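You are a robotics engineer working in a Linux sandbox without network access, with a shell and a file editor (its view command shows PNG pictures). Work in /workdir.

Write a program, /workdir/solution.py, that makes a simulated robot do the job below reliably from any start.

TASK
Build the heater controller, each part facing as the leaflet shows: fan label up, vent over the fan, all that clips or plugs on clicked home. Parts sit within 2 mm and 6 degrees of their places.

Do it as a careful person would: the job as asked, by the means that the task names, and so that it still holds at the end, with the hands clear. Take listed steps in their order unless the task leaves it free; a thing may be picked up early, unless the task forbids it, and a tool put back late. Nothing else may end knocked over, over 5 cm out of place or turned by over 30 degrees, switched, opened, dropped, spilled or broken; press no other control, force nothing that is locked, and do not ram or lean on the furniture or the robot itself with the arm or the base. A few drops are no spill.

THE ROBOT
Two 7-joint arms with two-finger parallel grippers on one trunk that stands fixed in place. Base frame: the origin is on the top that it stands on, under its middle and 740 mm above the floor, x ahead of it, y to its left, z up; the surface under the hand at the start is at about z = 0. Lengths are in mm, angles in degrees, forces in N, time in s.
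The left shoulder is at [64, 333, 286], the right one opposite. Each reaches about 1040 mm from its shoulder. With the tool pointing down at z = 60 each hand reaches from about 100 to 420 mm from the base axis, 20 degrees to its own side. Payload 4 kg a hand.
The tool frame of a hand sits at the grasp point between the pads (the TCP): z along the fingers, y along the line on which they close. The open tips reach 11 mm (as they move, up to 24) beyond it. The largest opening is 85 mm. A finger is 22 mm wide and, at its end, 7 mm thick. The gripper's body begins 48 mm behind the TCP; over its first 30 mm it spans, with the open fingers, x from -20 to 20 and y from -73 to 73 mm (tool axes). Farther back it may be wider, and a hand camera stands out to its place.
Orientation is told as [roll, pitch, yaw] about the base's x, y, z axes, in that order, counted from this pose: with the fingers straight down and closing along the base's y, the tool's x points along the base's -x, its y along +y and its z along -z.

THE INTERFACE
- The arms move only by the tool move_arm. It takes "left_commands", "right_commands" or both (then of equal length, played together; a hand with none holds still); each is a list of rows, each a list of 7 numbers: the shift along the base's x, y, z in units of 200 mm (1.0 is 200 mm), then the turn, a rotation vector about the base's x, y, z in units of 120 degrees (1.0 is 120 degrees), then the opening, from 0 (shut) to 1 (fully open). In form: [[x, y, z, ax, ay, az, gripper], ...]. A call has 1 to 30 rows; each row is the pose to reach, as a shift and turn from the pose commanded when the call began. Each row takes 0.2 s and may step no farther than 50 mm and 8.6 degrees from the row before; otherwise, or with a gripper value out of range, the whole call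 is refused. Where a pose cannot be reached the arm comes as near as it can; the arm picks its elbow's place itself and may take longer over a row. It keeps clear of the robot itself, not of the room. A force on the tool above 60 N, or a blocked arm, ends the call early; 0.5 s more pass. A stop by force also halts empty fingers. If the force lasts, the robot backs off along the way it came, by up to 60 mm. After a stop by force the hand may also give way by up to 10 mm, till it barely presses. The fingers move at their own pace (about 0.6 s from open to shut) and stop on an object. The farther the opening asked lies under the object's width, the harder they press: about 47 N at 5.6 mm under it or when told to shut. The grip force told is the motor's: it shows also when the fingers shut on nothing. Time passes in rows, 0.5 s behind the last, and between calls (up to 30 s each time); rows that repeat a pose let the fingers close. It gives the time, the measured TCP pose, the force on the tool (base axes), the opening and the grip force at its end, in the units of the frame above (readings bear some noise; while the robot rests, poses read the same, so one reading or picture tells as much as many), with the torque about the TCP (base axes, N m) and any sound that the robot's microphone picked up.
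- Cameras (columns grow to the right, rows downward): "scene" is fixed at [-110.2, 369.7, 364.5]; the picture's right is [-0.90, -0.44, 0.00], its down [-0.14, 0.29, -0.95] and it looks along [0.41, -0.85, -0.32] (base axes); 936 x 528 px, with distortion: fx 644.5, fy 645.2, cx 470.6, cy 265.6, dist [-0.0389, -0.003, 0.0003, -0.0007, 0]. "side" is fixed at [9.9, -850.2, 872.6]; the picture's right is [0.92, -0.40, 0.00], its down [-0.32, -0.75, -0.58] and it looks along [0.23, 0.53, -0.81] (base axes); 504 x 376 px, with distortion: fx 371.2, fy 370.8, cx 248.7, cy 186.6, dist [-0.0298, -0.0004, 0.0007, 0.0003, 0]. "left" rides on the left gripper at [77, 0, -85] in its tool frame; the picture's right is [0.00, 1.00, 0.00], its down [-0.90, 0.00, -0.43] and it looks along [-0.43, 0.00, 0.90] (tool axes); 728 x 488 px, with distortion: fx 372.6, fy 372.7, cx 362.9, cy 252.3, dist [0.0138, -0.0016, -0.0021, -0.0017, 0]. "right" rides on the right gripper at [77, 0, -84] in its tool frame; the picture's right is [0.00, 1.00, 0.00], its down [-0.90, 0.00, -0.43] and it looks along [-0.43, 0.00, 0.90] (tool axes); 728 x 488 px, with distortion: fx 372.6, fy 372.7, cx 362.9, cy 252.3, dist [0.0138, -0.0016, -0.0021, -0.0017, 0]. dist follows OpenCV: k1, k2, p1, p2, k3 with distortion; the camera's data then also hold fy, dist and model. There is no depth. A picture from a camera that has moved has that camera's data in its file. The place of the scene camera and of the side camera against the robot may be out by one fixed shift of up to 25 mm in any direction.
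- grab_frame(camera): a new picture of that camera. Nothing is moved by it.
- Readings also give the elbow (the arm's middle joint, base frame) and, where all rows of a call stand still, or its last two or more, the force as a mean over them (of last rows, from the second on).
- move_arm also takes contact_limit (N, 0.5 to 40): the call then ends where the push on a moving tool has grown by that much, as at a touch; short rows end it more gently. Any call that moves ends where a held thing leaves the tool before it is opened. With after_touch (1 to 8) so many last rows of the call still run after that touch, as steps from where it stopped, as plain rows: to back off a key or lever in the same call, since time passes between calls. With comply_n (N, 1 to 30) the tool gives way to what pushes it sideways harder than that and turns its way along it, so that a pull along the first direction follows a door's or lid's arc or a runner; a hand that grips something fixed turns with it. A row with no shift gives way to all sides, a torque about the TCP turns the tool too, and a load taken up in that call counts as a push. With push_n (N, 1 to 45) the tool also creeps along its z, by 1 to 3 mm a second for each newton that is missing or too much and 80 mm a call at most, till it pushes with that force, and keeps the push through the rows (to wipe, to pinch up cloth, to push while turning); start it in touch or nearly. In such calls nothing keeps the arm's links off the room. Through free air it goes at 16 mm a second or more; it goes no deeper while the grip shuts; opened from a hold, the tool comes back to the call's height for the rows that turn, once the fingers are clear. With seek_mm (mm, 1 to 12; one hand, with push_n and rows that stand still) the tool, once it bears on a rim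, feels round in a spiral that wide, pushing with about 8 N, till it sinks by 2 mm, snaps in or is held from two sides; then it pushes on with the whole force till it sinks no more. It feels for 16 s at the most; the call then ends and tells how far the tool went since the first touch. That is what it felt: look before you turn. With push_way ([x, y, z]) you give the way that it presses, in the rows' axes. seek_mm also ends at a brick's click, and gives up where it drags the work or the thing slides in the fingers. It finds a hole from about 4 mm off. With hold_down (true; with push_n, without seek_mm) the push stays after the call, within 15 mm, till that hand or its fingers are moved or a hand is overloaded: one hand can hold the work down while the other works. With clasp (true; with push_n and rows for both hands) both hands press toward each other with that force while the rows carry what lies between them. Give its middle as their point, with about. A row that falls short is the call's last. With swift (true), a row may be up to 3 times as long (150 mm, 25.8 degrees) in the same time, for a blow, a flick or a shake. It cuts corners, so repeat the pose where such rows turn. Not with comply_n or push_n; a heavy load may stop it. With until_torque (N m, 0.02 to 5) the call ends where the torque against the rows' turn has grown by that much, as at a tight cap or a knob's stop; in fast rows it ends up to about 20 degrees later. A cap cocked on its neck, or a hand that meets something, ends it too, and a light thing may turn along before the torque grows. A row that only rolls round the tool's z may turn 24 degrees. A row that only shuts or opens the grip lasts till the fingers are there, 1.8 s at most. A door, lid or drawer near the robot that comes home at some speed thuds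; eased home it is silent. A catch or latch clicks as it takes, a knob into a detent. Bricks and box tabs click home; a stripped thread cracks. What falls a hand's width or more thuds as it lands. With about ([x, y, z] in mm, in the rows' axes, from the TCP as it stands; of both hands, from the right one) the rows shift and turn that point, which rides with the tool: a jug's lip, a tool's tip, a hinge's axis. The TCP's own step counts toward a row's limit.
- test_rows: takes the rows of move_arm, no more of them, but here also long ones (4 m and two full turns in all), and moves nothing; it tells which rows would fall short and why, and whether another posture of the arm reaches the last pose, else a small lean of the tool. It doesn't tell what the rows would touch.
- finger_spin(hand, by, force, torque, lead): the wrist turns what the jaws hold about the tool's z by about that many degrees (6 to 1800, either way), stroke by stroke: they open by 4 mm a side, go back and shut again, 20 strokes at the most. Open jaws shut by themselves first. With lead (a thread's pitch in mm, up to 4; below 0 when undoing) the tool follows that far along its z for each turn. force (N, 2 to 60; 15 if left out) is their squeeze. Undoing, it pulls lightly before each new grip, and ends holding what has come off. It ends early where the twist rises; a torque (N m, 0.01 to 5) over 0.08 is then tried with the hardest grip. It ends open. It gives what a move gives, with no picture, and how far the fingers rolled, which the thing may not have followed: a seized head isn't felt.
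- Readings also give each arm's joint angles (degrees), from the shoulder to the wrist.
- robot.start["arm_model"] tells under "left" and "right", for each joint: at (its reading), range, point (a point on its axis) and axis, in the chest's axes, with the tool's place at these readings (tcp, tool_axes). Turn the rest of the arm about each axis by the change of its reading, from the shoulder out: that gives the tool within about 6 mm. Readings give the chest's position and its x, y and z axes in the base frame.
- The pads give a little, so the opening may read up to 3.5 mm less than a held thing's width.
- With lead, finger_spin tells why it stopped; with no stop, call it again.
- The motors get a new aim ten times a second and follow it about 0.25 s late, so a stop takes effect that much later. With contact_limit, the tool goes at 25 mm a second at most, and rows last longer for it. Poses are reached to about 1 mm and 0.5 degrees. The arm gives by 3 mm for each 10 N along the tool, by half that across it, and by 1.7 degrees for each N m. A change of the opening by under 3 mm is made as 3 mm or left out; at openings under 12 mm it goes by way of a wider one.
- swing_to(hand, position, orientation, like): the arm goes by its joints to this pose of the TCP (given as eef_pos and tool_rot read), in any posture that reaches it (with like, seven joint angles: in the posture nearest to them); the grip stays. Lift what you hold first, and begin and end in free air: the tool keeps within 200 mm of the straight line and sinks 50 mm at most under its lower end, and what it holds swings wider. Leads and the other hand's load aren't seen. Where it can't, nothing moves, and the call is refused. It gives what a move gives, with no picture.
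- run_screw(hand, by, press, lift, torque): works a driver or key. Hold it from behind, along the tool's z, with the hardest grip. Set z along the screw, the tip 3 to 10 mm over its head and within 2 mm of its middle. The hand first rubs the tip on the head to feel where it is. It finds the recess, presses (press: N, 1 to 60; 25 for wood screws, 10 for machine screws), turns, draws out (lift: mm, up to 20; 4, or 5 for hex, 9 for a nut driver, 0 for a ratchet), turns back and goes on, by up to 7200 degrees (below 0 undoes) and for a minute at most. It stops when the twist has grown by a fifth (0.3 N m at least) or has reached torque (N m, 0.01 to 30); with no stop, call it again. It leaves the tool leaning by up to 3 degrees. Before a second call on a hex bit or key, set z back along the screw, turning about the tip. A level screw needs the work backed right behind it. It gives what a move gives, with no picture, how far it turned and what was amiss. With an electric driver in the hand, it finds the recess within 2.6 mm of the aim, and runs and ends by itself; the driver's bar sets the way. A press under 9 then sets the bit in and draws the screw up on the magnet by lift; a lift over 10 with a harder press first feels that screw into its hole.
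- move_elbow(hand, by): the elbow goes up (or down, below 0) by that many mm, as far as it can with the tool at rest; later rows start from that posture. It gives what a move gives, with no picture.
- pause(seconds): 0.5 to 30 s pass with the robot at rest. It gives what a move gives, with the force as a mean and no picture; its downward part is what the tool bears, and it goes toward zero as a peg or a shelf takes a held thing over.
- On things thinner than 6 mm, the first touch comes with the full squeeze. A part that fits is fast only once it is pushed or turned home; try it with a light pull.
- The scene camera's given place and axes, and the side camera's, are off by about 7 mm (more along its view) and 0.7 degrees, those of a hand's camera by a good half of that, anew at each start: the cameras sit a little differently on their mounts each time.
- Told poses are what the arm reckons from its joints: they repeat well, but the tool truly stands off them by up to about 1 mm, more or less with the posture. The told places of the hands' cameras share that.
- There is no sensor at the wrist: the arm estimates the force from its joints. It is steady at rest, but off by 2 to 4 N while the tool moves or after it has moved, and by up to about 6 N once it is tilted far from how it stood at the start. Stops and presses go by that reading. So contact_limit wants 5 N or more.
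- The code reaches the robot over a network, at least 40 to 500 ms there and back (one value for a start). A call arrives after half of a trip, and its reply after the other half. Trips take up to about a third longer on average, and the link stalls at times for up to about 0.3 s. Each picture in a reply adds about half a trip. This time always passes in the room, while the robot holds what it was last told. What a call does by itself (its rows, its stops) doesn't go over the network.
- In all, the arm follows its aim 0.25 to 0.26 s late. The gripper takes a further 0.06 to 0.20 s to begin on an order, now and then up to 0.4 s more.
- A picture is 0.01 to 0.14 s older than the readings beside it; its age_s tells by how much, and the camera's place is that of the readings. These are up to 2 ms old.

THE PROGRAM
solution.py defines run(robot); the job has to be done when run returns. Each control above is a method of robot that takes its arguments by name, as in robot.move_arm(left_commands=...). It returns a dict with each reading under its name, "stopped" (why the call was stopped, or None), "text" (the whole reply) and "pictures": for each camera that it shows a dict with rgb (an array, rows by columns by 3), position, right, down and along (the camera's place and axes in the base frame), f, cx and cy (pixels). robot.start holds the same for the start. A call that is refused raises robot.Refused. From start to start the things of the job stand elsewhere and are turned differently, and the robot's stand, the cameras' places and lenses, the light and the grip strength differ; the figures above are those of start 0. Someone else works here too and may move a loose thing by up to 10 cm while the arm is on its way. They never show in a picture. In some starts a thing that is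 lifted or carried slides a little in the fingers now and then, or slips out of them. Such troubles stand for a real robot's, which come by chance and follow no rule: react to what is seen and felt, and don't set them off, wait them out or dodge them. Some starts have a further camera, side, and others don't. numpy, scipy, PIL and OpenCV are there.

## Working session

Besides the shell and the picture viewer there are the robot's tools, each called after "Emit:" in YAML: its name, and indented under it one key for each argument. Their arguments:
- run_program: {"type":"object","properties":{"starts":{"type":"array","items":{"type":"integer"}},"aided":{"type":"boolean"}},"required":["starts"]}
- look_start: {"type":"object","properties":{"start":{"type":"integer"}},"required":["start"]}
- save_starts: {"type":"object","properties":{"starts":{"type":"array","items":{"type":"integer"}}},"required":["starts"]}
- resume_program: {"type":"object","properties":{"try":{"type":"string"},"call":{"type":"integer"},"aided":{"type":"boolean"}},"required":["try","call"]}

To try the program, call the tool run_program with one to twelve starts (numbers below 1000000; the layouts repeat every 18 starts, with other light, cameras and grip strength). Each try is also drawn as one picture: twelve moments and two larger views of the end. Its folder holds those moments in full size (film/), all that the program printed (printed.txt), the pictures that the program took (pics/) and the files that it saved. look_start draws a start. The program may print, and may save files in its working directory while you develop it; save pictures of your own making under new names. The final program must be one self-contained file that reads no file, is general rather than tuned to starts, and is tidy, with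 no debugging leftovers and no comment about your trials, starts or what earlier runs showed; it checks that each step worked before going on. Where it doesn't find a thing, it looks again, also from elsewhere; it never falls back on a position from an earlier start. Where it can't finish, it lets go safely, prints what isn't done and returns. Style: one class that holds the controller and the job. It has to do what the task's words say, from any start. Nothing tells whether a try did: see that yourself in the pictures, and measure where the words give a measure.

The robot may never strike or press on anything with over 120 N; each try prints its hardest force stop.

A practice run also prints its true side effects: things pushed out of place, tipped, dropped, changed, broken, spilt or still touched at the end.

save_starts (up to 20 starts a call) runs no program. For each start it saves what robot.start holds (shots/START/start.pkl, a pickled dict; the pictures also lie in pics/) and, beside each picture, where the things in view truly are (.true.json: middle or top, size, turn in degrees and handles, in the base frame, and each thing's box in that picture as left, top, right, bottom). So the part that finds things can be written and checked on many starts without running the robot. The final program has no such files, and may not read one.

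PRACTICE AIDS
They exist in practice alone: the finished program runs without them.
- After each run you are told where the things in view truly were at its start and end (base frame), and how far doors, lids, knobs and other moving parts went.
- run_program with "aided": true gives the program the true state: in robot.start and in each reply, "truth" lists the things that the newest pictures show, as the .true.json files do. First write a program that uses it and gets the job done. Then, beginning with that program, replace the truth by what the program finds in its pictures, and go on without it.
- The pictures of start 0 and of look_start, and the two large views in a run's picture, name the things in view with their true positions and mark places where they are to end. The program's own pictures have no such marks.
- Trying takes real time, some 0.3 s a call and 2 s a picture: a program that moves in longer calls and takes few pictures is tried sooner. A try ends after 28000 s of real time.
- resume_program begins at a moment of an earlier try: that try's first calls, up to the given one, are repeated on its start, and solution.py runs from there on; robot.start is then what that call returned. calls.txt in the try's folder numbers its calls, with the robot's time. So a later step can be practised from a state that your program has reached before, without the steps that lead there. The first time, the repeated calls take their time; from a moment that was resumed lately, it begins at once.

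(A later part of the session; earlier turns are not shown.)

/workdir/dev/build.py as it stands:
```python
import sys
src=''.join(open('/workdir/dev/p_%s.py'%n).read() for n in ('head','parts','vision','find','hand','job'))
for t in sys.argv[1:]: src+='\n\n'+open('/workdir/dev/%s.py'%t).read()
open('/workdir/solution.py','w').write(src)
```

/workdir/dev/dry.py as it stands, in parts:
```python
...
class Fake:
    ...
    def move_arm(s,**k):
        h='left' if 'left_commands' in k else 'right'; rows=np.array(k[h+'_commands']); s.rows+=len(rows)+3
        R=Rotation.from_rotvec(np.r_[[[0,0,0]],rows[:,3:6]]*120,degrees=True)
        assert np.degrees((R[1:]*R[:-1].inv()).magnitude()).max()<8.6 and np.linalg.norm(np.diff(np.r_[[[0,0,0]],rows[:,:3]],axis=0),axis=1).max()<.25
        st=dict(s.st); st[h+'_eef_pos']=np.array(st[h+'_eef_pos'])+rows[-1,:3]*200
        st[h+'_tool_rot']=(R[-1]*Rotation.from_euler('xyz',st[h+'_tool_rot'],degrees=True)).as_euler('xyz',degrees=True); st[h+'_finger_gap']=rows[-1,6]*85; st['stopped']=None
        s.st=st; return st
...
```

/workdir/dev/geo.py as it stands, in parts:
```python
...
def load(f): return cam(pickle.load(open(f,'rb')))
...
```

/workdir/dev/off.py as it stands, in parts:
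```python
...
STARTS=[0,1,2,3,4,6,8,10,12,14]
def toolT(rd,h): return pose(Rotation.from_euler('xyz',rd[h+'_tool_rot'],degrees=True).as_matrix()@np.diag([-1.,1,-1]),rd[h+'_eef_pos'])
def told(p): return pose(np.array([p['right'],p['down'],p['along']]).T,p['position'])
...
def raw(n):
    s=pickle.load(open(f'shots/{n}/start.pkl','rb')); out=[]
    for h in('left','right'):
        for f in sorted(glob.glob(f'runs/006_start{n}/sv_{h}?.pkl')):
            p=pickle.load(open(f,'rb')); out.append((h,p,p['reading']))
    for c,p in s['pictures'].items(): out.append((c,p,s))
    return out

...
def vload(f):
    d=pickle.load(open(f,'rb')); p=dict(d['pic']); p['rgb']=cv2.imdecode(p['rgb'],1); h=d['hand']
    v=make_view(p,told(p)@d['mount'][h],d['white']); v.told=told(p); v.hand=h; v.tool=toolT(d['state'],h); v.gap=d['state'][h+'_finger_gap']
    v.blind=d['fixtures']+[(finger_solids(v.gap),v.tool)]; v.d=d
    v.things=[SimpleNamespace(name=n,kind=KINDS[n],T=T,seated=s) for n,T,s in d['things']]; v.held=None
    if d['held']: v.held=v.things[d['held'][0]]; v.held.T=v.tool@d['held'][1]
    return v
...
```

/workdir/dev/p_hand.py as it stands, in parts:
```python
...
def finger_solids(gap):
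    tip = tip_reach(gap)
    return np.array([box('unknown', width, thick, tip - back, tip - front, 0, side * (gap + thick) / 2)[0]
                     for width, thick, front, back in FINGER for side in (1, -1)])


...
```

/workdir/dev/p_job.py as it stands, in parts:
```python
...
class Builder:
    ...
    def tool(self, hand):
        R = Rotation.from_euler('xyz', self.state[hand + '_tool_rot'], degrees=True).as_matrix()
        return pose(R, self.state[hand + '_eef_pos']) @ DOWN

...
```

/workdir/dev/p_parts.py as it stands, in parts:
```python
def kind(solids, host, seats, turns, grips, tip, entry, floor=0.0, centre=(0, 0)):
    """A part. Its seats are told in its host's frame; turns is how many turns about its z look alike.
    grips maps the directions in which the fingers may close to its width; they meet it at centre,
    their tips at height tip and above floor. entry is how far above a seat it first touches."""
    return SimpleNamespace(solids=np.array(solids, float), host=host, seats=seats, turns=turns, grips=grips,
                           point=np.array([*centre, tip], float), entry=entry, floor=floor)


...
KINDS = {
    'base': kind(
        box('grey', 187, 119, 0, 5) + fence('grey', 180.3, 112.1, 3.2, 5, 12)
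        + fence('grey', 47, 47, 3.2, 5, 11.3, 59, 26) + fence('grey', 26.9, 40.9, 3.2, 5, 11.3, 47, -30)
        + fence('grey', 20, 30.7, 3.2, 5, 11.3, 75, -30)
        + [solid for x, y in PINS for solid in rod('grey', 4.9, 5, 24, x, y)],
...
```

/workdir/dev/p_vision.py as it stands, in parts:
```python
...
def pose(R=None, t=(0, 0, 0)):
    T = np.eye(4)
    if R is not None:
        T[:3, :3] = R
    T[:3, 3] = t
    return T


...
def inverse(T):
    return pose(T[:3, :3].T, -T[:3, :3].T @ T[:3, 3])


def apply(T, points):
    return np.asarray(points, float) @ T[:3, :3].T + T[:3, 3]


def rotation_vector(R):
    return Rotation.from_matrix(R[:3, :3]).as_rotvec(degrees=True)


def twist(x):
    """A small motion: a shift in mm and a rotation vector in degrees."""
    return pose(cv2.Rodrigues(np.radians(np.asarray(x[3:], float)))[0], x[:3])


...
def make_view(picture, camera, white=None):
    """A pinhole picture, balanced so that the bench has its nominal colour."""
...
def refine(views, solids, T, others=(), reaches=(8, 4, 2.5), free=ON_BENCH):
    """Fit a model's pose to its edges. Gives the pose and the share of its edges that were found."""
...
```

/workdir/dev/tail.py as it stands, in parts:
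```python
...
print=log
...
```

View /tmp/a.png

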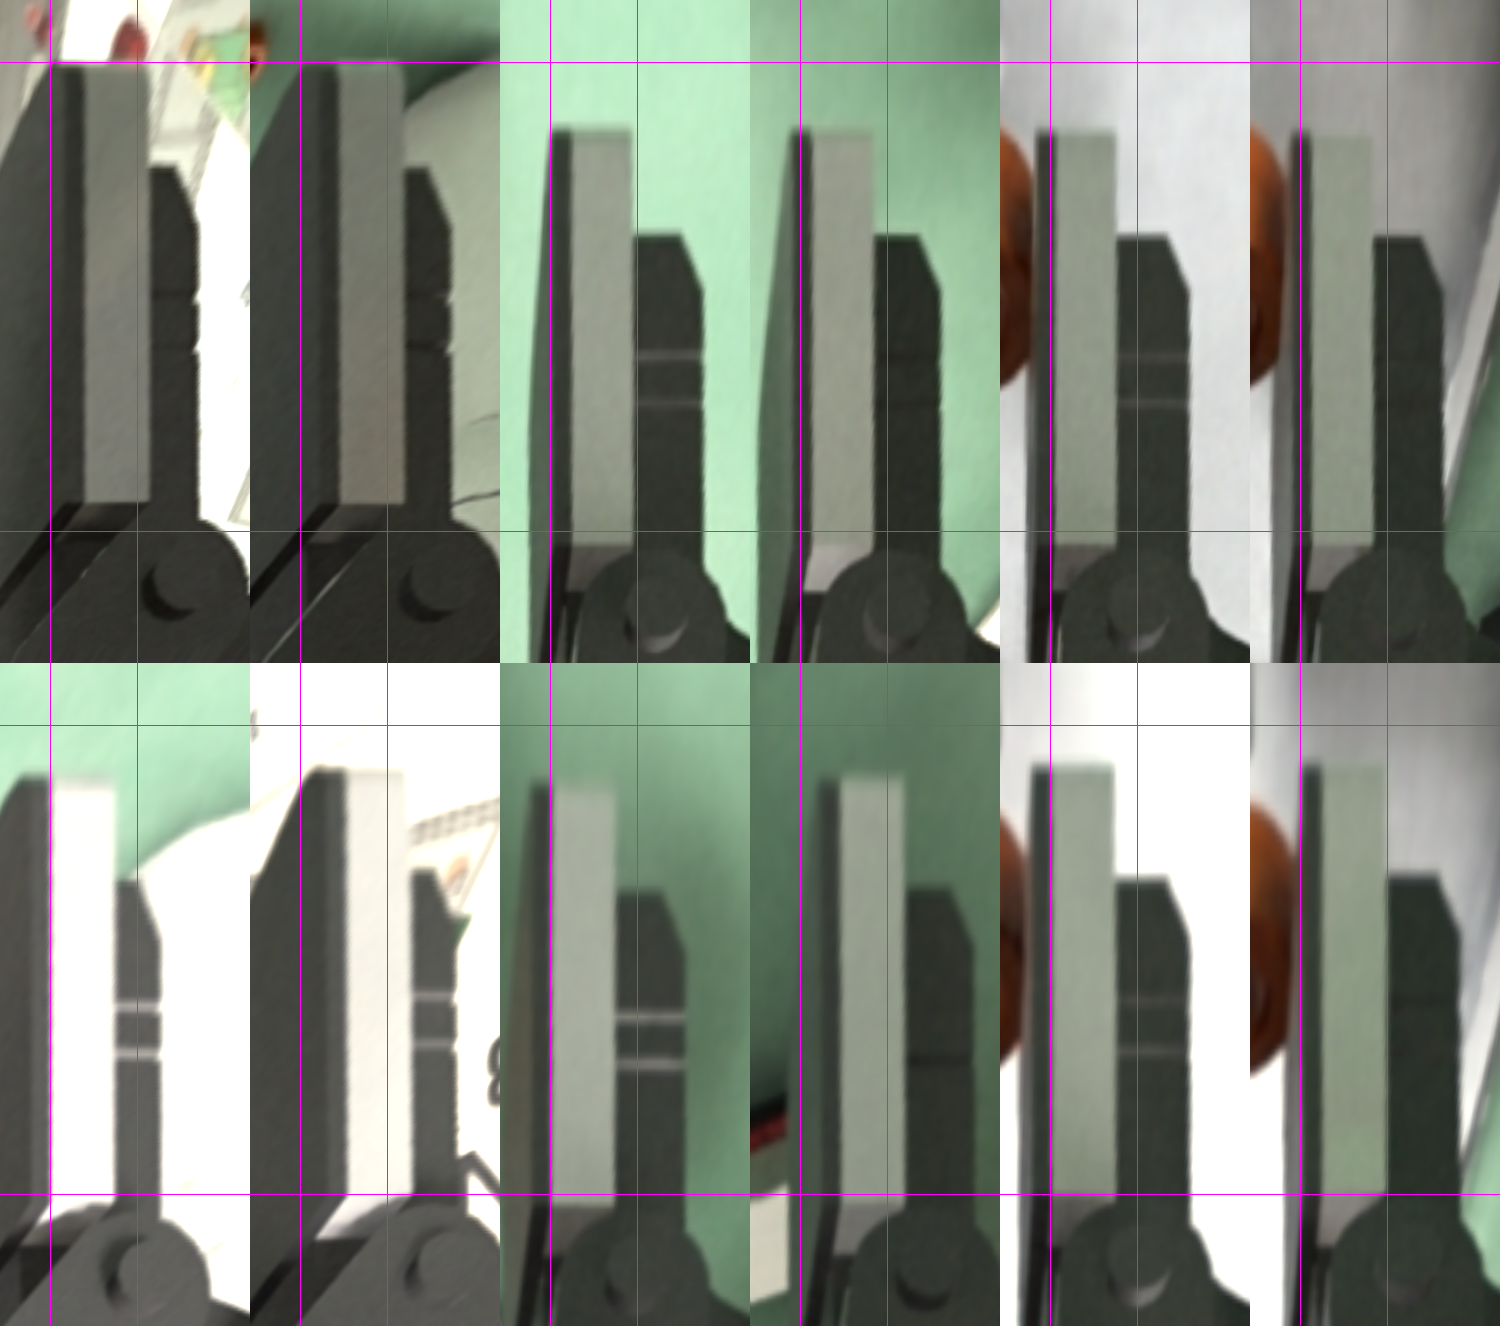

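```bash
cd /workdir && cat > /tmp/u4.py <<'EOF'
exec(open('dev/off.py').read())
for n in (0,8):
  for k in range(1,11):
    v=vload(f'runs/007_start{n}/v{k:03d}.pkl'); D=inverse(v.tool)@v.told; print(n,k,v.hand,D[:3,3],rotation_vector(D),v.d['pic'].get('age_s'),v.gap)
print(v.d['pic'].keys())
p=pickle.load(open('runs/006_start0/sv_left1.pkl','rb')); print(p.keys(), p['reading'].keys())
EOF
python3 /tmp/u4.py; head -c 1500 runs/007_start0/calls.txt; cat dev/e5.py
```

```text
0 1 left [ 76.76  -0.54 -84.23] [-20.03 -20.02  88.43] 0.028 85.2
0 2 left [ 77.26  -0.26 -84.44] [-19.93 -20.02  88.4 ] 0.043 85.2
0 3 left [ 77.02   0.47 -84.33] [-19.93 -19.97  88.47] 0.045 85.2
0 4 left [ 76.72   0.13 -84.4 ] [-20.01 -20.    88.46] 0.037 85.2
0 5 right [ 76.78  -1.63 -84.8 ] [-20.   -20.02  88.38] 0.022 85.2
0 6 right [ 78.67   0.22 -84.76] [-19.98 -20.01  88.41] 0.027 85.2
0 7 right [ 76.8    1.95 -84.86] [-19.95 -19.97  88.47] 0.052 85.2
0 8 right [ 75.18   0.16 -84.83] [-20.04 -19.99  88.46] 0.044 85.2
0 9 right [ 75.11  -0.44 -84.73] [-20.02 -19.91  88.44] 0.04 19.6
0 10 right [ 75.1    0.35 -84.4 ] [-20.03 -20.08  88.37] 0.044 12.1
8 1 left [ 76.53   0.53 -84.  ] [-19.92 -20.12  88.45] 0.033 85.2
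8 2 left [ 77.     0.31 -84.34] [-20.08 -19.98  88.47] 0.046 85.2
8 3 left [ 77.17  -0.3  -84.33] [-20.02 -19.96  88.5 ] 0.037 85.2
8 4 left [ 76.87  -0.31 -84.47] [-19.83 -19.96  88.44] 0.037 85.2
8 5 right [ 75.92   0.6  -84.8 ] [-19.88 -20.12  88.47] 0.049 85.2
8 6 right [ 77.26   1.06 -84.6 ] [-19.98 -20.09  88.47] 0.043 85.2
8 7 right [ 77.99  -0.58 -84.69] [-20.05 -19.96  88.5 ] 0.036 85.2
8 8 right [ 76.48  -1.14 -84.76] [-19.88 -19.92  88.48] 0.024 85.2
8 9 right [ 77.1    1.05 -84.47] [-20.   -20.14  88.47] 0.035 20.1
8 10 right [ 77.89   0.01 -84.69] [-20.08 -19.96  88.5 ] 0.038 12.1
dict_keys(['position', 'right', 'down', 'along', 'f', 'cx', 'cy', 'fy', 'dist', 'model', 'age_s', 'rgb'])
dict_keys(['position', 'right', 'down', 'along', 'f', 'cx', 'cy', 'fy', 'dist', 'model', 'age_s', 'rgb', 'reading', 'truth']) dict_keys(['stopped', 't', 'left_eef_pos', 'left_tool_rot', 'left_force', 'left_torque', 'left_finger_gap', 'left_grasp_force', 'left_joint angles', 'left_elbow', 'right_eef_pos', 'right_tool_rot', 'right_force', 'right_torque', 'right_finger_gap', 'right_grasp_force', 'right_joint angles', 'right_elbow', "left joints allow a turn about the tool's z of", 'chest position', 'chest axes'])
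1 1.6 s move_arm
2 3.3 s move_arm
3 4.5 s move_arm
4 4.7 s grab_frame
5 8.3 s move_arm
6 8.5 s grab_frame
7 12.0 s move_arm
8 12.3 s grab_frame
9 15.8 s move_arm
10 16.1 s grab_frame
11 17.6 s move_arm
12 17.9 s grab_frame
13 21.4 s move_arm
14 21.6 s grab_frame
15 25.1 s move_arm
16 25.4 s grab_frame
17 28.9 s move_arm
18 29.2 s grab_frame
19 46.6 s test_rows
20 51.6 s move_arm
21 53.6 s move_arm
22 53.8 s test_rows
23 57.4 s move_arm
24 57.6 s grab_frame
25 58.8 s move_arm
26 60.5 s move_arm
27 61.5 s move_arm
28 62.5 s move_arm
29 64.2 s move_arm
30 65.2 s move_arm
31 67.2 s move_arm
32 67.5 s grab_frame
33 68.7 s move_arm
34 69.7 s move_arm
35 70.7 s move_arm
36 71.7 s move_arm
37 72.9 s move_arm
38 73.8 s move_arm
39 74.8 s move_arm
40 75.7 s move_arm
41 76.7 s move_arm
42 77.7 s move_arm
43 78.6 s move_arm
44 79.6 s move_arm
45 80.5 s move_arm
46 81.5 s move_arm
47 82.5 s move_arm
48 83.5 s move_arm
49 84.4 s move_arm
50 85.4 s move_arm
51 86.4 s move_arm
52 87.3 s move_arm
53 88.3 s move_arm
54 89.2 s move_arm
55 90.2 s move_arm
56 91.2 s move_arm
57 92.1 s move_arm
58 93.1 s move_arm
59 94.2 s move_arm
60 95.4 s move_arm
61 97.2 s move_arm
62 98.3 s move_arm
63 98.6 s grab_frame
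64 99.7 s test_rows
65 103.7 s move_arm
66 104.0 s test_rows
67 104.3 s test_rows
68 104.6 s test_rows
69 105.0 s test_rows
70 105.4 s test_rows
71 105.7 s test_rows
72 106.0 s test_rows
73 106.4 s test_rows
74 106.8 s test_rows
75 107.1 s test_rows
76 107.4 s test_rows
77 107.8 s test_rows
78def run(robot):
    x=X(robot)
    for h,sy,sg in(('left',330,-1),('right',-330,1)):
        p=np.array(x.last[h+'_eef_pos']); d=p[:2]-[60,sy]; r=np.linalg.norm(d); az=np.degrees(np.arctan2(d[1],d[0]))
        q=np.r_[[60,sy]+d*min(1,430/r),370]
        x.go(h,q)
    for h,sy,sg in(('left',330,-1),('right',-330,1)):
        p=np.array(x.last[h+'_eef_pos']); d=p[:2]-[60,sy]; az=np.degrees(np.arctan2(d[1],d[0]))
        psi=[45,135,225,315]
        if sg*x.last[h+'_joint angles'][6]>0: psi=psi[::-1]
        for k,a in enumerate(psi):
            x.go(h,None,[0,0,az+a],hold=1); x.snap(h,f'sv_{h}{k}')
    print('\n'*60)
```

```bash
cd /workdir && cat > /tmp/u5.py <<'EOF'
exec(open('dev/off.py').read())
for n in (0,1,2,8):
  for h,p,rd in raw(n):
    if h in('left','right'):
      H=toolT(rd,h); C=told(p); D=inverse(H)@C; print(n,h,'tool',D[:3,3],'base',C[:3,3]-apply(H,[77,0,-84.5]),rd[h+'_eef_pos'],rd[h+'_tool_rot'])
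EOF
python3 /tmp/u5.py; cat dev/xlib.py | tail -12
```

```text
0 left tool [ 76.86  -0.69 -84.23] base [ 0.13 -0.69 -0.27] [358.5, 20.3, 370.3] [-0.1, -0.1, -1.0]
0 left tool [ 77.26  -0.24 -84.54] base [ 0.23 -0.26  0.03] [358.2, 20.6, 370.0] [0.1, -0.1, 88.9]
0 left tool [ 77.06   0.3  -84.37] base [ 0.06 -0.31 -0.13] [357.8, 20.1, 370.1] [0.1, 0.1, 179.0]
0 left tool [ 76.36   0.13 -84.23] base [ 0.11 -0.64 -0.26] [357.8, 20.0, 369.9] [0.2, -0.1, -91.1]
0 right tool [ 76.83  -1.56 -84.7 ] base [ 0.46 -1.5   0.2 ] [414.5, -573.0, 370.0] [0.0, 0.0, 10.7]
0 right tool [ 78.68   0.23 -84.64] base [ 0.09 -1.69  0.13] [414.4, -572.9, 370.3] [-0.1, -0.1, 100.8]
0 right tool [ 76.87   1.89 -84.53] base [ 0.22 -1.88  0.04] [414.9, -573.1, 370.4] [0.2, -0.1, -169.4]
0 right tool [ 75.19  -0.02 -84.8 ] base [ 0.32 -1.78  0.3 ] [414.7, -573.4, 370.3] [0.2, 0.0, -79.2]
0 right tool [ 76.9  -1.6 -84.7] base [ 0.1 -1.6  0.2] [472.6, -613.8, 261.0] [0.0, 0.0, 0.0]
0 left tool [ 76.75  -0.55 -84.33] base [ 0.25 -0.55 -0.17] [453.2, -79.1, 305.8] [-0.1, -0.1, 0.0]
1 left tool [ 77.12  -0.22 -84.1 ] base [-0.13 -0.22 -0.4 ] [355.9, 17.7, 369.6] [0.0, 0.0, -1.5]
1 left tool [ 77.32  -0.43 -83.97] base [ 0.42 -0.33 -0.53] [355.3, 17.6, 370.4] [0.0, -0.2, 88.5]
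1 left tool [ 77.11   0.76 -84.34] base [ 0.09 -0.76 -0.17] [354.9, 17.7, 369.9] [-0.1, -0.1, 178.3]
1 left tool [ 76.44   0.2  -84.37] base [ 0.19 -0.57 -0.13] [354.9, 17.5, 370.2] [0.1, -0.2, -91.6]
1 right tool [ 77.62  -1.12 -84.76] base [-0.29 -1.25  0.27] [435.4, -539.5, 369.3] [0.0, 0.1, 15.9]
1 right tool [ 77.87   0.73 -84.54] base [-0.46 -1.04  0.03] [435.7, -540.2, 369.7] [0.0, -0.1, 106.0]
1 right tool [ 76.13   1.1  -84.44] base [-0.54 -1.29 -0.07] [436.1, -539.9, 369.7] [-0.1, -0.1, -164.1]
1 right tool [ 75.77  -0.55 -84.53] base [-0.19 -1.33  0.03] [435.9, -539.7, 370.1] [0.0, -0.1, -74.2]
1 right tool [ 77.1   -1.35 -84.6 ] base [-0.1  -1.35  0.1 ] [490.5, -570.6, 236.3] [-0.1, 0.0, 0.0]
1 left tool [ 76.9  -0.5 -84.4] base [ 0.1 -0.5 -0.1] [452.0, -84.7, 245.9] [0.0, 0.0, 0.0]
2 left tool [ 76.37  -0.58 -84.07] base [ 0.84  0.16 -0.43] [389.9, 379.3, 369.6] [-0.2, 0.1, 53.7]
2 left tool [ 77.34  -0.05 -84.14] base [ 0.3  -0.16 -0.36] [389.8, 379.0, 370.1] [0.3, -0.1, 143.4]
2 left tool [ 77.03   0.37 -84.03] base [ 0.32 -0.2  -0.47] [390.3, 379.3, 369.7] [0.0, -0.1, -126.4]
2 left tool [ 75.93   0.31 -84.07] base [ 1.05 -0.39 -0.43] [390.1, 379.2, 370.1] [0.1, 0.1, -36.4]
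2 right tool [ 75.3   -0.75 -84.8 ] base [ 1.69 -0.78  0.3 ] [370.3, -32.7, 369.7] [0.0, 0.0, -1.1]
2 right tool [ 76.05   1.64 -84.6 ] base [ 1.62 -0.99  0.1 ] [369.6, -32.4, 370.5] [0.0, 0.0, -91.1]
2 right tool [ 78.38   0.36 -84.64] base [ 1.38 -0.39  0.14] [369.8, -32.3, 370.3] [-0.2, -0.1, 178.8]
2 right tool [ 77.59  -1.46 -84.8 ] base [ 1.44 -0.63  0.3 ] [370.2, -32.7, 369.9] [-0.2, 0.0, 88.7]
2 right tool [ 75.5   -0.83 -84.8 ] base [ 1.5  -0.83  0.3 ] [375.4, -27.3, 322.1] [0.0, 0.0, -0.1]
2 left tool [ 76.25   0.   -84.23] base [ 0.75  0.   -0.27] [390.1, 378.9, 328.9] [0.0, -0.1, 0.0]
8 left tool [ 76.53   0.53 -84.  ] base [ 0.62  0.33 -0.5 ] [451.2, 508.5, 370.2] [0.0, 0.0, -20.5]
8 left tool [ 76.98   0.44 -84.1 ] base [ 0.41 -0.18 -0.4 ] [451.4, 508.8, 369.9] [0.0, 0.0, -110.6]
8 left tool [ 76.96  -0.07 -84.13] base [-0.01  0.08 -0.37] [451.3, 508.5, 370.1] [0.1, -0.1, 159.5]
8 left tool [ 76.86  -0.31 -84.1 ] base [ 0.34  0.02 -0.4 ] [451.3, 508.9, 370.0] [-0.2, 0.0, 69.5]
8 right tool [ 75.72   0.84 -84.7 ] base [1.17 0.98 0.2 ] [327.6, 6.2, 369.7] [0.0, 0.0, 6.7]
8 right tool [ 77.32   0.73 -84.67] base [0.69 0.4  0.17] [327.9, 6.5, 370.3] [-0.1, 0.1, -83.7]
8 right tool [ 77.79  -0.5  -85.  ] base [0.73 0.59 0.5 ] [327.3, 6.7, 370.0] [0.2, 0.0, -173.5]
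8 right tool [ 76.25  -1.09 -84.83] base [1.   0.87 0.33] [327.4, 6.0, 370.2] [0.0, -0.1, 96.4]
8 right tool [ 75.8    0.42 -84.7 ] base [1.2  0.42 0.2 ] [371.7, 61.9, 307.2] [-0.1, 0.0, -0.1]
8 left tool [ 76.6    0.25 -84.1 ] base [ 0.4   0.25 -0.4 ] [470.0, 516.9, 264.7] [0.1, 0.0, 0.0]
        rows=[list((p-p0)*k/n/200)+list(rv*k/n/120)+[s.g[h]/85] for k in range(1,n+1)]
        rows+= [rows[-1]]*hold
        s.last=s.r.move_arm(**{h+'_commands':[[float(v) for v in r] for r in rows]},**kw)
        s.cmd[h]=(p,R)
        if s.last['stopped']: s.sync(h)
        s.rep(h,tag)
        return s.last
    def snap(s,cam,name):
        r=s.r.grab_frame(camera=cam); p=r['pictures'][cam]
        d=dict(p); d['reading']={k:v for k,v in s.last.items() if k not in('pictures','arm_model','text')}; d['truth']=r.get('truth')
        pickle.dump(d,open(name+'.pkl','wb')); cv2.imwrite(name+'.png',p['rgb'][...,::-1])
        return p
```

```bash
cd /workdir && cat > /tmp/u6.py <<'EOF'
exec(open('dev/off.py').read())
np.set_printoptions(precision=3)
Rs=[];
for n in STARTS:
  for h,p,rd in raw(n):
    if h in('left','right'): Rs.append(rotation_vector(inverse(toolT(rd,h))@told(p)))
Rs=np.array(Rs); print(Rs.mean(0),Rs.std(0)); M=twist(np.r_[77,0,-84.5,Rs.mean(0)]); print(M)
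np.set_printoptions(precision=2)
for n in (0,2):
  for h,p,rd in raw(n):
    if h=='right': H=told(p)@inverse(M); print(n,h,H[:3,3]-rd[h+'_eef_pos'],rd[h+'_eef_pos'],rotation_vector(H@inverse(toolT(rd,h))), p['position'],p['along'])
for n in (0,8):
  for k in range(5,12-(n==8)):
    v=vload(f'runs/007_start{n}/v{k:03d}.pkl'); H=v.told@inverse(M); print(n,k,H[:3,3]-v.tool[:3,3],v.tool[:3,3],rotation_vector(H@inverse(v.tool)))
for n in range(18):
  s=pickle.load(open(f'shots/{n}/start.pkl','rb')); print(n,*[(told(s['pictures'][h])@inverse(M))[:3,3]-s[h+'_eef_pos'] for h in('left','right')])
EOF
python3 /tmp/u6.py
```

```text
[-19.983 -20.003  88.43 ] [0.063 0.068 0.08 ]
[[ -0.001  -0.903  -0.43   77.   ]
 [  1.     -0.001  -0.      0.   ]
 [  0.     -0.43    0.903 -84.5  ]
 [  0.      0.      0.      1.   ]]
0 right [ 0.51 -1.51  0.25] [414.5, -573.0, 370.0] [-0.02 -0.04  0.01] [ 339.3 -588.8  454.7] [ 0.42  0.08 -0.9 ]
0 right [ 0.25 -1.76  0.04] [414.4, -572.9, 370.3] [-0.06 -0.07 -0.05] [ 428.8 -650.4  454.8] [-0.08  0.42 -0.9 ]
0 right [ 0.29 -1.8  -0.04] [414.9, -573.1, 370.4] [ 0.03 -0.05 -0.03] [ 490.9 -560.5  454.8] [-0.42 -0.08 -0.9 ]
0 right [ 0.42 -1.82  0.35] [414.7, -573.4, 370.3] [-0.03 -0.05  0.02] [ 400.3 -499.6  455.1] [ 0.08 -0.42 -0.9 ]
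0 right [ 0.19 -1.6   0.28] [472.6, -613.8, 261.0] [-0.06 -0.06  0.07] [ 395.7 -615.4  345.7] [ 0.43 -0.   -0.9 ]
2 right [ 1.76 -0.62  0.35] [370.3, -32.7, 369.7] [-0.02 -0.04  0.13] [295.  -32.  454.5] [ 0.43 -0.01 -0.9 ]
2 right [ 1.84 -1.09  0.2 ] [369.6, -32.4, 370.5] [-0.07 -0.09  0.06] [372.7  43.6 455.1] [-0.01 -0.43 -0.9 ]
2 right [ 1.43 -0.61  0.07] [369.8, -32.3, 370.3] [-0.08 -0.04  0.08] [448.3 -34.6 454.8] [-0.43  0.01 -0.9 ]
2 right [ 1.39 -0.68  0.26] [370.2, -32.7, 369.9] [-0.03 -0.04  0.08] [ 369.6 -110.3  454.7] [ 0.01  0.43 -0.9 ]
2 right [ 1.58 -0.72  0.38] [375.4, -27.3, 322.1] [-0.03 -0.05  0.11] [299.9 -28.  406.9] [ 0.43 -0.   -0.9 ]
0 5 [ 0.54 -1.52  0.33] [ 414.5 -573.6  370.1] [-0.01 -0.03  0.04]
0 6 [ 0.08 -1.68  0.27] [ 414.5 -573.5  370.4] [ 0.01 -0.01  0.02]
0 7 [ 0.22 -1.89  0.31] [ 414.6 -573.5  370.6] [ 0.01 -0.04 -0.04]
0 8 [ 0.53 -1.78  0.37] [ 414.3 -573.9  370.1] [-0.01 -0.05 -0.02]
0 9 [ 0.21 -1.85  0.18] [ 442.1 -154.6   73. ] [ 0.05 -0.07  0.01]
0 10 [ 0.37 -2.02  0.02] [ 346.3 -318.7   66.5] [-0.09  0.03  0.04]
0 11 [ 0.47 -2.51  0.06] [ 345.2 -318.6   73.9] [-0.02  0.02 -0.01]
8 5 [1.04 0.44 0.31] [327.5   6.2 370.3] [-0.12 -0.02 -0.07]
8 6 [0.89 0.28 0.17] [327.9   6.4 370. ] [-0.06  0.04 -0.05]
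8 7 [0.91 0.63 0.21] [327.6   6.3 369.9] [-0.09  0.   -0.05]
8 8 [1.15 0.48 0.11] [327.5   5.9 369.4] [-0.12 -0.02 -0.03]
8 9 [ 0.82 -0.26  0.1 ] [193.1 300.2  72.6] [-0.08  0.09 -0.07]
8 10 [0.66 0.54 0.24] [395.1 172.4  66.8] [-0.09 -0.06 -0.06]
0 [ 0.3  -0.62 -0.11] [ 0.19 -1.6   0.28]
1 [ 0.11 -0.34 -0.09] [-0.13 -1.1   0.06]
2 [ 0.85  0.12 -0.16] [ 1.58 -0.72  0.38]
3 [ 0.46  0.45 -0.14] [0.65 1.28 0.15]
4 [ 0.39  0.41 -0.22] [-0.91  1.71 -0.51]
5 [-0.36  0.44 -0.24] [-1.13  0.73  0.19]
6 [-0.17 -0.37 -0.27] [-0.18 -1.61  0.31]
7 [ 0.09 -0.31 -0.2 ] [ 0.92 -0.89  0.11]
8 [ 0.39 -0.01 -0.41] [1.28 0.3  0.27]
9 [-0.07 -0.01 -0.06] [ 0.56  0.42 -2.74]
10 [-0.2   0.45 -0.12] [-0.79  0.8   0.39]
11 [ 0.35  0.62 -0.45] [-0.16  0.9  -0.06]
12 [-0.29 -0.09 -0.3 ] [-1.05 -1.31  0.44]
13 [-0.06 -0.38 -0.18] [-0.55 -1.22  0.32]
14 [ 0.45  0.22 -0.35] [0.9  1.38 0.21]
15 [ 0.51  0.18 -0.3 ] [0.91 1.08 0.2 ]
16 [ 0.37  0.11 -0.05] [0.04 1.51 0.14]
17 [-1.12 -0.24 -0.63] [-1.16  0.32  0.43]
```

```bash
cd /workdir && cat > dev/x2.py <<'EOF'
import pickle
def run(robot):
    rng=np.random.default_rng(1); out=[]; cur=np.zeros(3); h='right'
    goals=[np.zeros(3)]
    for k in range(8): goals+=[np.r_[rng.uniform(-1,1,2),0],]
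    goals+=[np.array(g,float) for g in [(0,0,0),(0,0,-4),(0,0,-8),(0,0,-10),(0,0,0),(10,0,0),(0,0,0),(0,10,0),(0,0,0),(-10,0,0),(0,0,0),(0,0,20),(0,0,0)]]
    for g in goals:
        r=robot.move_arm(right_commands=[[*((g-cur)/200).tolist(),0,0,0,0]]); cur=g
        a=robot.grab_frame(camera=h); r2=robot.pause(seconds=1.0); b=robot.grab_frame(camera=h)
        for x in (a,b): x['pictures'][h]['rgb']=cv2.imencode('.png',x['pictures'][h]['rgb'])[1]
        out.append((g,r,a,r2,b))
    pickle.dump(out,open('exp.pkl','wb')); print(a.keys(),a['text'])
EOF
python3 dev/build.py x2
```

```text
(no output)
```

Emit:
resume_program:
  try: "007_start0"
  call: 31

```text
start 0: the program ran to its end; ended at 145 s after 88 calls; force stops 0; side effects: ctl spacer is still touched; picture: runs/008_start0/film.png
truly, at the start (base frame, mm): controller base middle [325.0, -390.0, 13.0], turned -90.0 degrees; controller board middle [357.0, -176.0, 17.0], turned -94.0 degrees; cooling fan middle [287.0, -604.0, 10.0], turned 165.0 degrees; power module middle [398.0, -587.0, 11.0], turned 98.0 degrees; humidity sensor middle [200.0, -419.0, 12.0], turned 145.0 degrees; board spacer middle [180.0, -357.0, 5.0], turned -125.0 degrees; board spacer middle [241.0, -295.0, 5.0], turned 35.0 degrees; board spacer middle [442.0, -153.0, 5.0], turned 76.0 degrees; board spacer middle [237.0, -369.0, 5.0], turned -38.0 degrees; board clip middle [105.0, -433.0, 6.0], turned 68.0 degrees; board clip middle [174.0, -30.0, 6.0], turned 100.0 degrees; board clip middle [231.0, -215.0, 6.0], turned -161.0 degrees; board clip middle [448.0, -340.0, 6.0], turned -82.0 degrees; relay middle [190.0, -317.0, 8.0], turned 30.0 degrees; relay middle [410.0, -396.0, 8.0], turned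 -135.0 degrees; radio module middle [425.0, -93.0, 9.0], turned 17.0 degrees
truly, at the end (base frame, mm): controller base middle [325.0, -390.0, 13.0], turned -90.0 degrees; controller board middle [357.0, -176.0, 17.0], turned -94.0 degrees; cooling fan middle [287.0, -604.0, 10.0], turned 165.0 degrees; power module middle [398.0, -587.0, 11.0], turned 98.0 degrees; humidity sensor middle [200.0, -419.0, 12.0], turned 145.0 degrees; board spacer middle [180.0, -357.0, 5.0], turned -125.0 degrees; board spacer middle [241.0, -295.0, 5.0], turned 35.0 degrees; board spacer middle [346.0, -317.0, 44.0], turned 62.0 degrees; board spacer middle [237.0, -369.0, 5.0], turned -38.0 degrees; board clip middle [105.0, -433.0, 6.0], turned 68.0 degrees; board clip middle [174.0, -30.0, 6.0], turned 100.0 degrees; board clip middle [231.0, -215.0, 6.0], turned -161.0 degrees; board clip middle [448.0, -340.0, 6.0], turned -82.0 degrees; relay middle [190.0, -317.0, 8.0], turned 30.0 degrees; relay middle [410.0, -396.0, 8.0], turned -135.0 degrees; radio module middle [425.0, -93.0, 9.0], turned 17.0 degrees
dict_keys(['stopped', 'text', 'taken', 'pictures']) taken
```

```bash
cd /workdir && cat > /tmp/u7.py <<'EOF'
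exec(open('dev/off.py').read())
v0=vload('runs/007_start0/v010.pkl'); b=[t for t in v0.things if t.name=='base'][0]; mount=v0.d['mount']['right']
M=twist(np.r_[77,0,-84.5,-19.983,-20.003,88.43]); first=None
for g,r,a,r2,c in pickle.load(open('runs/008_start0/exp.pkl','rb')):
    row=[]
    for rd,x in((r,a),(r2,c)):
        p=dict(x['pictures']['right']); p['rgb']=cv2.imdecode(p['rgb'],1); v=make_view(p,told(p)@mount,v0.white); H=toolT(rd,'right')
        v.blind=[(finger_solids(12),H),(KINDS['spacer'].solids,H@v0.d['held'][1])]
        T,q=refine([v],b.kind.solids,b.T,[],(8,4,2,2,2),np.eye(6)[[0,1,2,5]])
        cam=(told(p)@inverse(M))[:3,3]; pin=apply(T,[-73,21,24]); true=cam-pin
        row+=[H[:3,3]-g,cam-g,true-g]
    row=np.array(row)
    if first is None: first=row[[3,4,5,3,4,5]]
    row=row-first
    print(g.round(1),'eef',row[0],'cam',row[1],'pic',row[2],'| later eef',row[3],'cam',row[4],'pic',row[5])
EOF
python3 /tmp/u7.py | sed 's/  */ /g'
```

```text
[0. 0. 0.] eef [0. 0. 0.] cam [0.12 0. 0. ] pic [0.05 0. 0.07] | later eef [0. 0. 0.] cam [0. 0. 0.] pic [0. 0. 0.]
[0. 0.9 0. ] eef [-0.42 0.2 -0.2 ] cam [-0.61 0.19 0.01] pic [-0.64 0.06 -0.06] | later eef [-0.32 0.1 -0.1 ] cam [-0.5 0.19 0.01] pic [-0.55 0.04 -0.04]
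[-0.7 0.9 0. ] eef [ 0.41 0.1 -0.1 ] cam [0.23 0.2 0.01] pic [ 0.21 0.06 -0. ] | later eef [ 0.41 0.1 -0.1 ] cam [0.23 0.2 0.01] pic [0.23 0.06 0.01]
[-0.4 -0.2 0. ] eef [ 0.68 0.25 -0.3 ] cam [0.18 0.15 0.1 ] pic [ 0.4 0.2 -0.02] | later eef [ 0.58 0.25 -0.3 ] cam [0.18 0.15 0.1 ] pic [ 0.34 0.17 -0.03]
[ 0.7 -0.2 0. ] eef [ 0.24 0.08 -0.3 ] cam [-0.06 0.19 -0.09] pic [0.07 0.05 0.03] | later eef [ 0.14 0.18 -0.1 ] cam [-0.07 0.19 -0. ] pic [ 0.07 -0.02 -0.07]
[ 0.1 -0.9 0. ] eef [-0.1 -0.36 -0.1 ] cam [-0.02 -0.43 -0.21] pic [-0.01 -0.5 -0.04] | later eef [ 0.1 -0.46 -0.2 ] cam [-0.11 -0.34 -0.2 ] pic [-0.1 -0.43 -0.14]
[0.5 0.1 0. ] eef [ 0.09 0.02 -0.4 ] cam [-0.2 -0.09 -0.37] pic [ 0.02 -0.07 -0.25] | later eef [-0.01 -0.08 -0.5 ] cam [-0.2 -0.2 -0.37] pic [ 0.03 -0.08 -0.19]
[-0.3 0.6 0. ] eef [ 0.34 0.42 -0.5 ] cam [ 0.24 0.32 -0.1 ] pic [ 0.29 0.29 -0.22] | later eef [ 0.44 0.32 -0.4 ] cam [ 0.35 0.22 -0.1 ] pic [ 0.35 0.28 -0.22]
[-0.4 -0.1 0. ] eef [-0.21 -0.41 -0.5 ] cam [ 0.01 -0.39 -0.11] pic [-0.04 -0.41 -0.26] | later eef [-0.11 -0.41 -0.5 ] cam [-0. -0.38 -0.12] pic [-0.08 -0.42 -0.29]
[0. 0. 0.] eef [-0.4 -0.5 -0.4] cam [-0.39 -0.47 -0.12] pic [-0.46 -0.5 -0.27] | later eef [-0.5 -0.5 -0.4] cam [-0.39 -0.47 -0.12] pic [-0.45 -0.5 -0.28]
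[ 0. 0. -4.] eef [ 0. 0. -0.3] cam [-0.2 -0.08 0.09] pic [ 0.02 -0.23 0.14] | later eef [ 0. -0.1 -0.1] cam [-0.2 -0.19 0.2 ] pic [ 0.05 -0.25 0.22]
[ 0. 0. -8.] eef [-0.1 -0.3 -1. ] cam [-0.18 -0.12 -0.77] pic [ 0.02 -0.33 -0.48] | later eef [ 0.2 -0.2 -0.7] cam [ 0.09 -0.11 -0.59] pic [ 0.3 -0.33 -0.33]
[ 0. 0. -10.] eef [ 0.1 -0.2 0.2] cam [ 0.18 -0.18 0.58] pic [ 0.13 -0.33 0.59] | later eef [ 0.2 -0.3 0.4] cam [ 0.29 -0.18 0.68] pic [ 0.19 -0.39 0.59]
[0. 0. 0.] eef [ 0.1 -0.2 -0.4] cam [-0.07 -0.28 0.29] pic [-0.13 -0.26 0.16] | later eef [ 0. -0.2 -0.1] cam [-0.17 -0.29 0.3 ] pic [-0.22 -0.28 0.13]
[10. 0. 0.] eef [ 0.5 -0.3 0. ] cam [-0.02 -0.11 0.11] pic [ 0.14 -0.06 0.21] | later eef [ 0.4 -0.2 0.1] cam [-0.02 -0.11 0.21] pic [ 0.05 -0.12 0.21]
[0. 0. 0.] eef [-0.1 -0.3 0.1] cam [-0.1 -0.1 0.21] pic [ 0. -0.24 0.15] | later eef [ 0.1 -0.2 0. ] cam [-0.1 -0.1 0.11] pic [-0.04 -0.22 0.02]
[ 0. 10. 0.] eef [ 0.2 -0.1 -0.2] cam [ 0.09 -0.29 0.11] pic [ 0.21 -0.2 0.05] | later eef [ 0.1 -0.3 -0.2] cam [ 0.1 -0.31 0.11] pic [ 0.1 -0.27 -0. ]
[0. 0. 0.] eef [-0.2 -0.6 -0.2] cam [ 0.11 -0.2 0.11] pic [ 0.07 -0.28 -0.03] | later eef [ 0. -0.3 -0.2] cam [ 0.1 -0.08 0.09] pic [ 0.04 -0.25 -0.06]
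[-10. 0. 0.] eef [ 0.3 0.2 -0.3] cam [ 0.1 -0.08 -0.01] pic [ 0.38 0.1 -0.11] | later eef [ 0.3 0.1 -0.4] cam [ 0.09 0.02 -0.11] pic [ 0.33 0.08 -0.2 ]
[0. 0. 0.] eef [ 0.4 0. -0.3] cam [-0.03 -0.12 -0.17] pic [ 0.11 -0.18 -0.29] | later eef [ 0. 0. -0.4] cam [-0. -0.11 -0.09] pic [ 0.15 -0.2 -0.17]
[ 0. 0. 20.] eef [-0.1 0. 0.4] cam [-0.21 0.01 0.5 ] pic [-0.14 -0.11 0.33] | later eef [0. 0. 0.] cam [-0.3 0. 0.4] pic [-0.09 -0.05 0.28]
[0. 0. 0.] eef [ 0. -0.2 0.1] cam [-0.59 0.36 -0.05] pic [-0.54 0.25 -0.02] | later eef [-0.2 0.4 0. ] cam [-0.38 0.3 0.1 ] pic [-0.26 0.23 0.19]
```

```bash
cd /workdir && cat > /tmp/u8.py <<'EOF'
exec(open('dev/off.py').read())
v0=vload('runs/007_start0/v010.pkl'); b=[t for t in v0.things if t.name=='base'][0]; mount=v0.d['mount']['right']
M=twist(np.r_[77,0,-84.5,-19.983,-20.003,88.43]); out=[]
for g,r,a,r2,c in pickle.load(open('runs/008_start0/exp.pkl','rb')):
    for rd,x in((r,a),(r2,c)):
        p=dict(x['pictures']['right']); p['rgb']=cv2.imdecode(p['rgb'],1); v=make_view(p,told(p)@mount,v0.white); H=toolT(rd,'right')
        v.blind=[(finger_solids(12),H),(KINDS['spacer'].solids,H@v0.d['held'][1])]
        T,q=refine([v],b.kind.solids,b.T,[],(8,4,2,2,2),np.eye(6))
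        rel=inverse(told(p)@inverse(M))@T; C=told(p)@inverse(M)
        row=[]
        for X in (C,H,pose(C[:3,:3],H[:3,3])): row.append(np.r_[apply(X@rel,[-73,21,24]),rotation_vector(X@rel@inverse(b.T))])
        out.append(row)
out=np.array(out); np.set_printoptions(precision=3)
print('first'); print(out[::2].std(0)); print('later'); print(out[1::2].std(0)); print(p['along'],p['right'])
EOF
python3 /tmp/u8.py | sed 's/  */ /g'
```

```text
first
[[0.144 0.108 0.176 0.043 0.091 0.037]
 [0.208 0.163 0.199 0.057 0.098 0.041]
 [0.212 0.171 0.201 0.043 0.091 0.037]]
later
[[0.161 0.095 0.151 0.034 0.107 0.043]
 [0.156 0.087 0.102 0.029 0.107 0.044]
 [0.158 0.087 0.104 0.034 0.107 0.043]]
[-0.002 -0.431 -0.902] [ 1. -0. -0.002]
```

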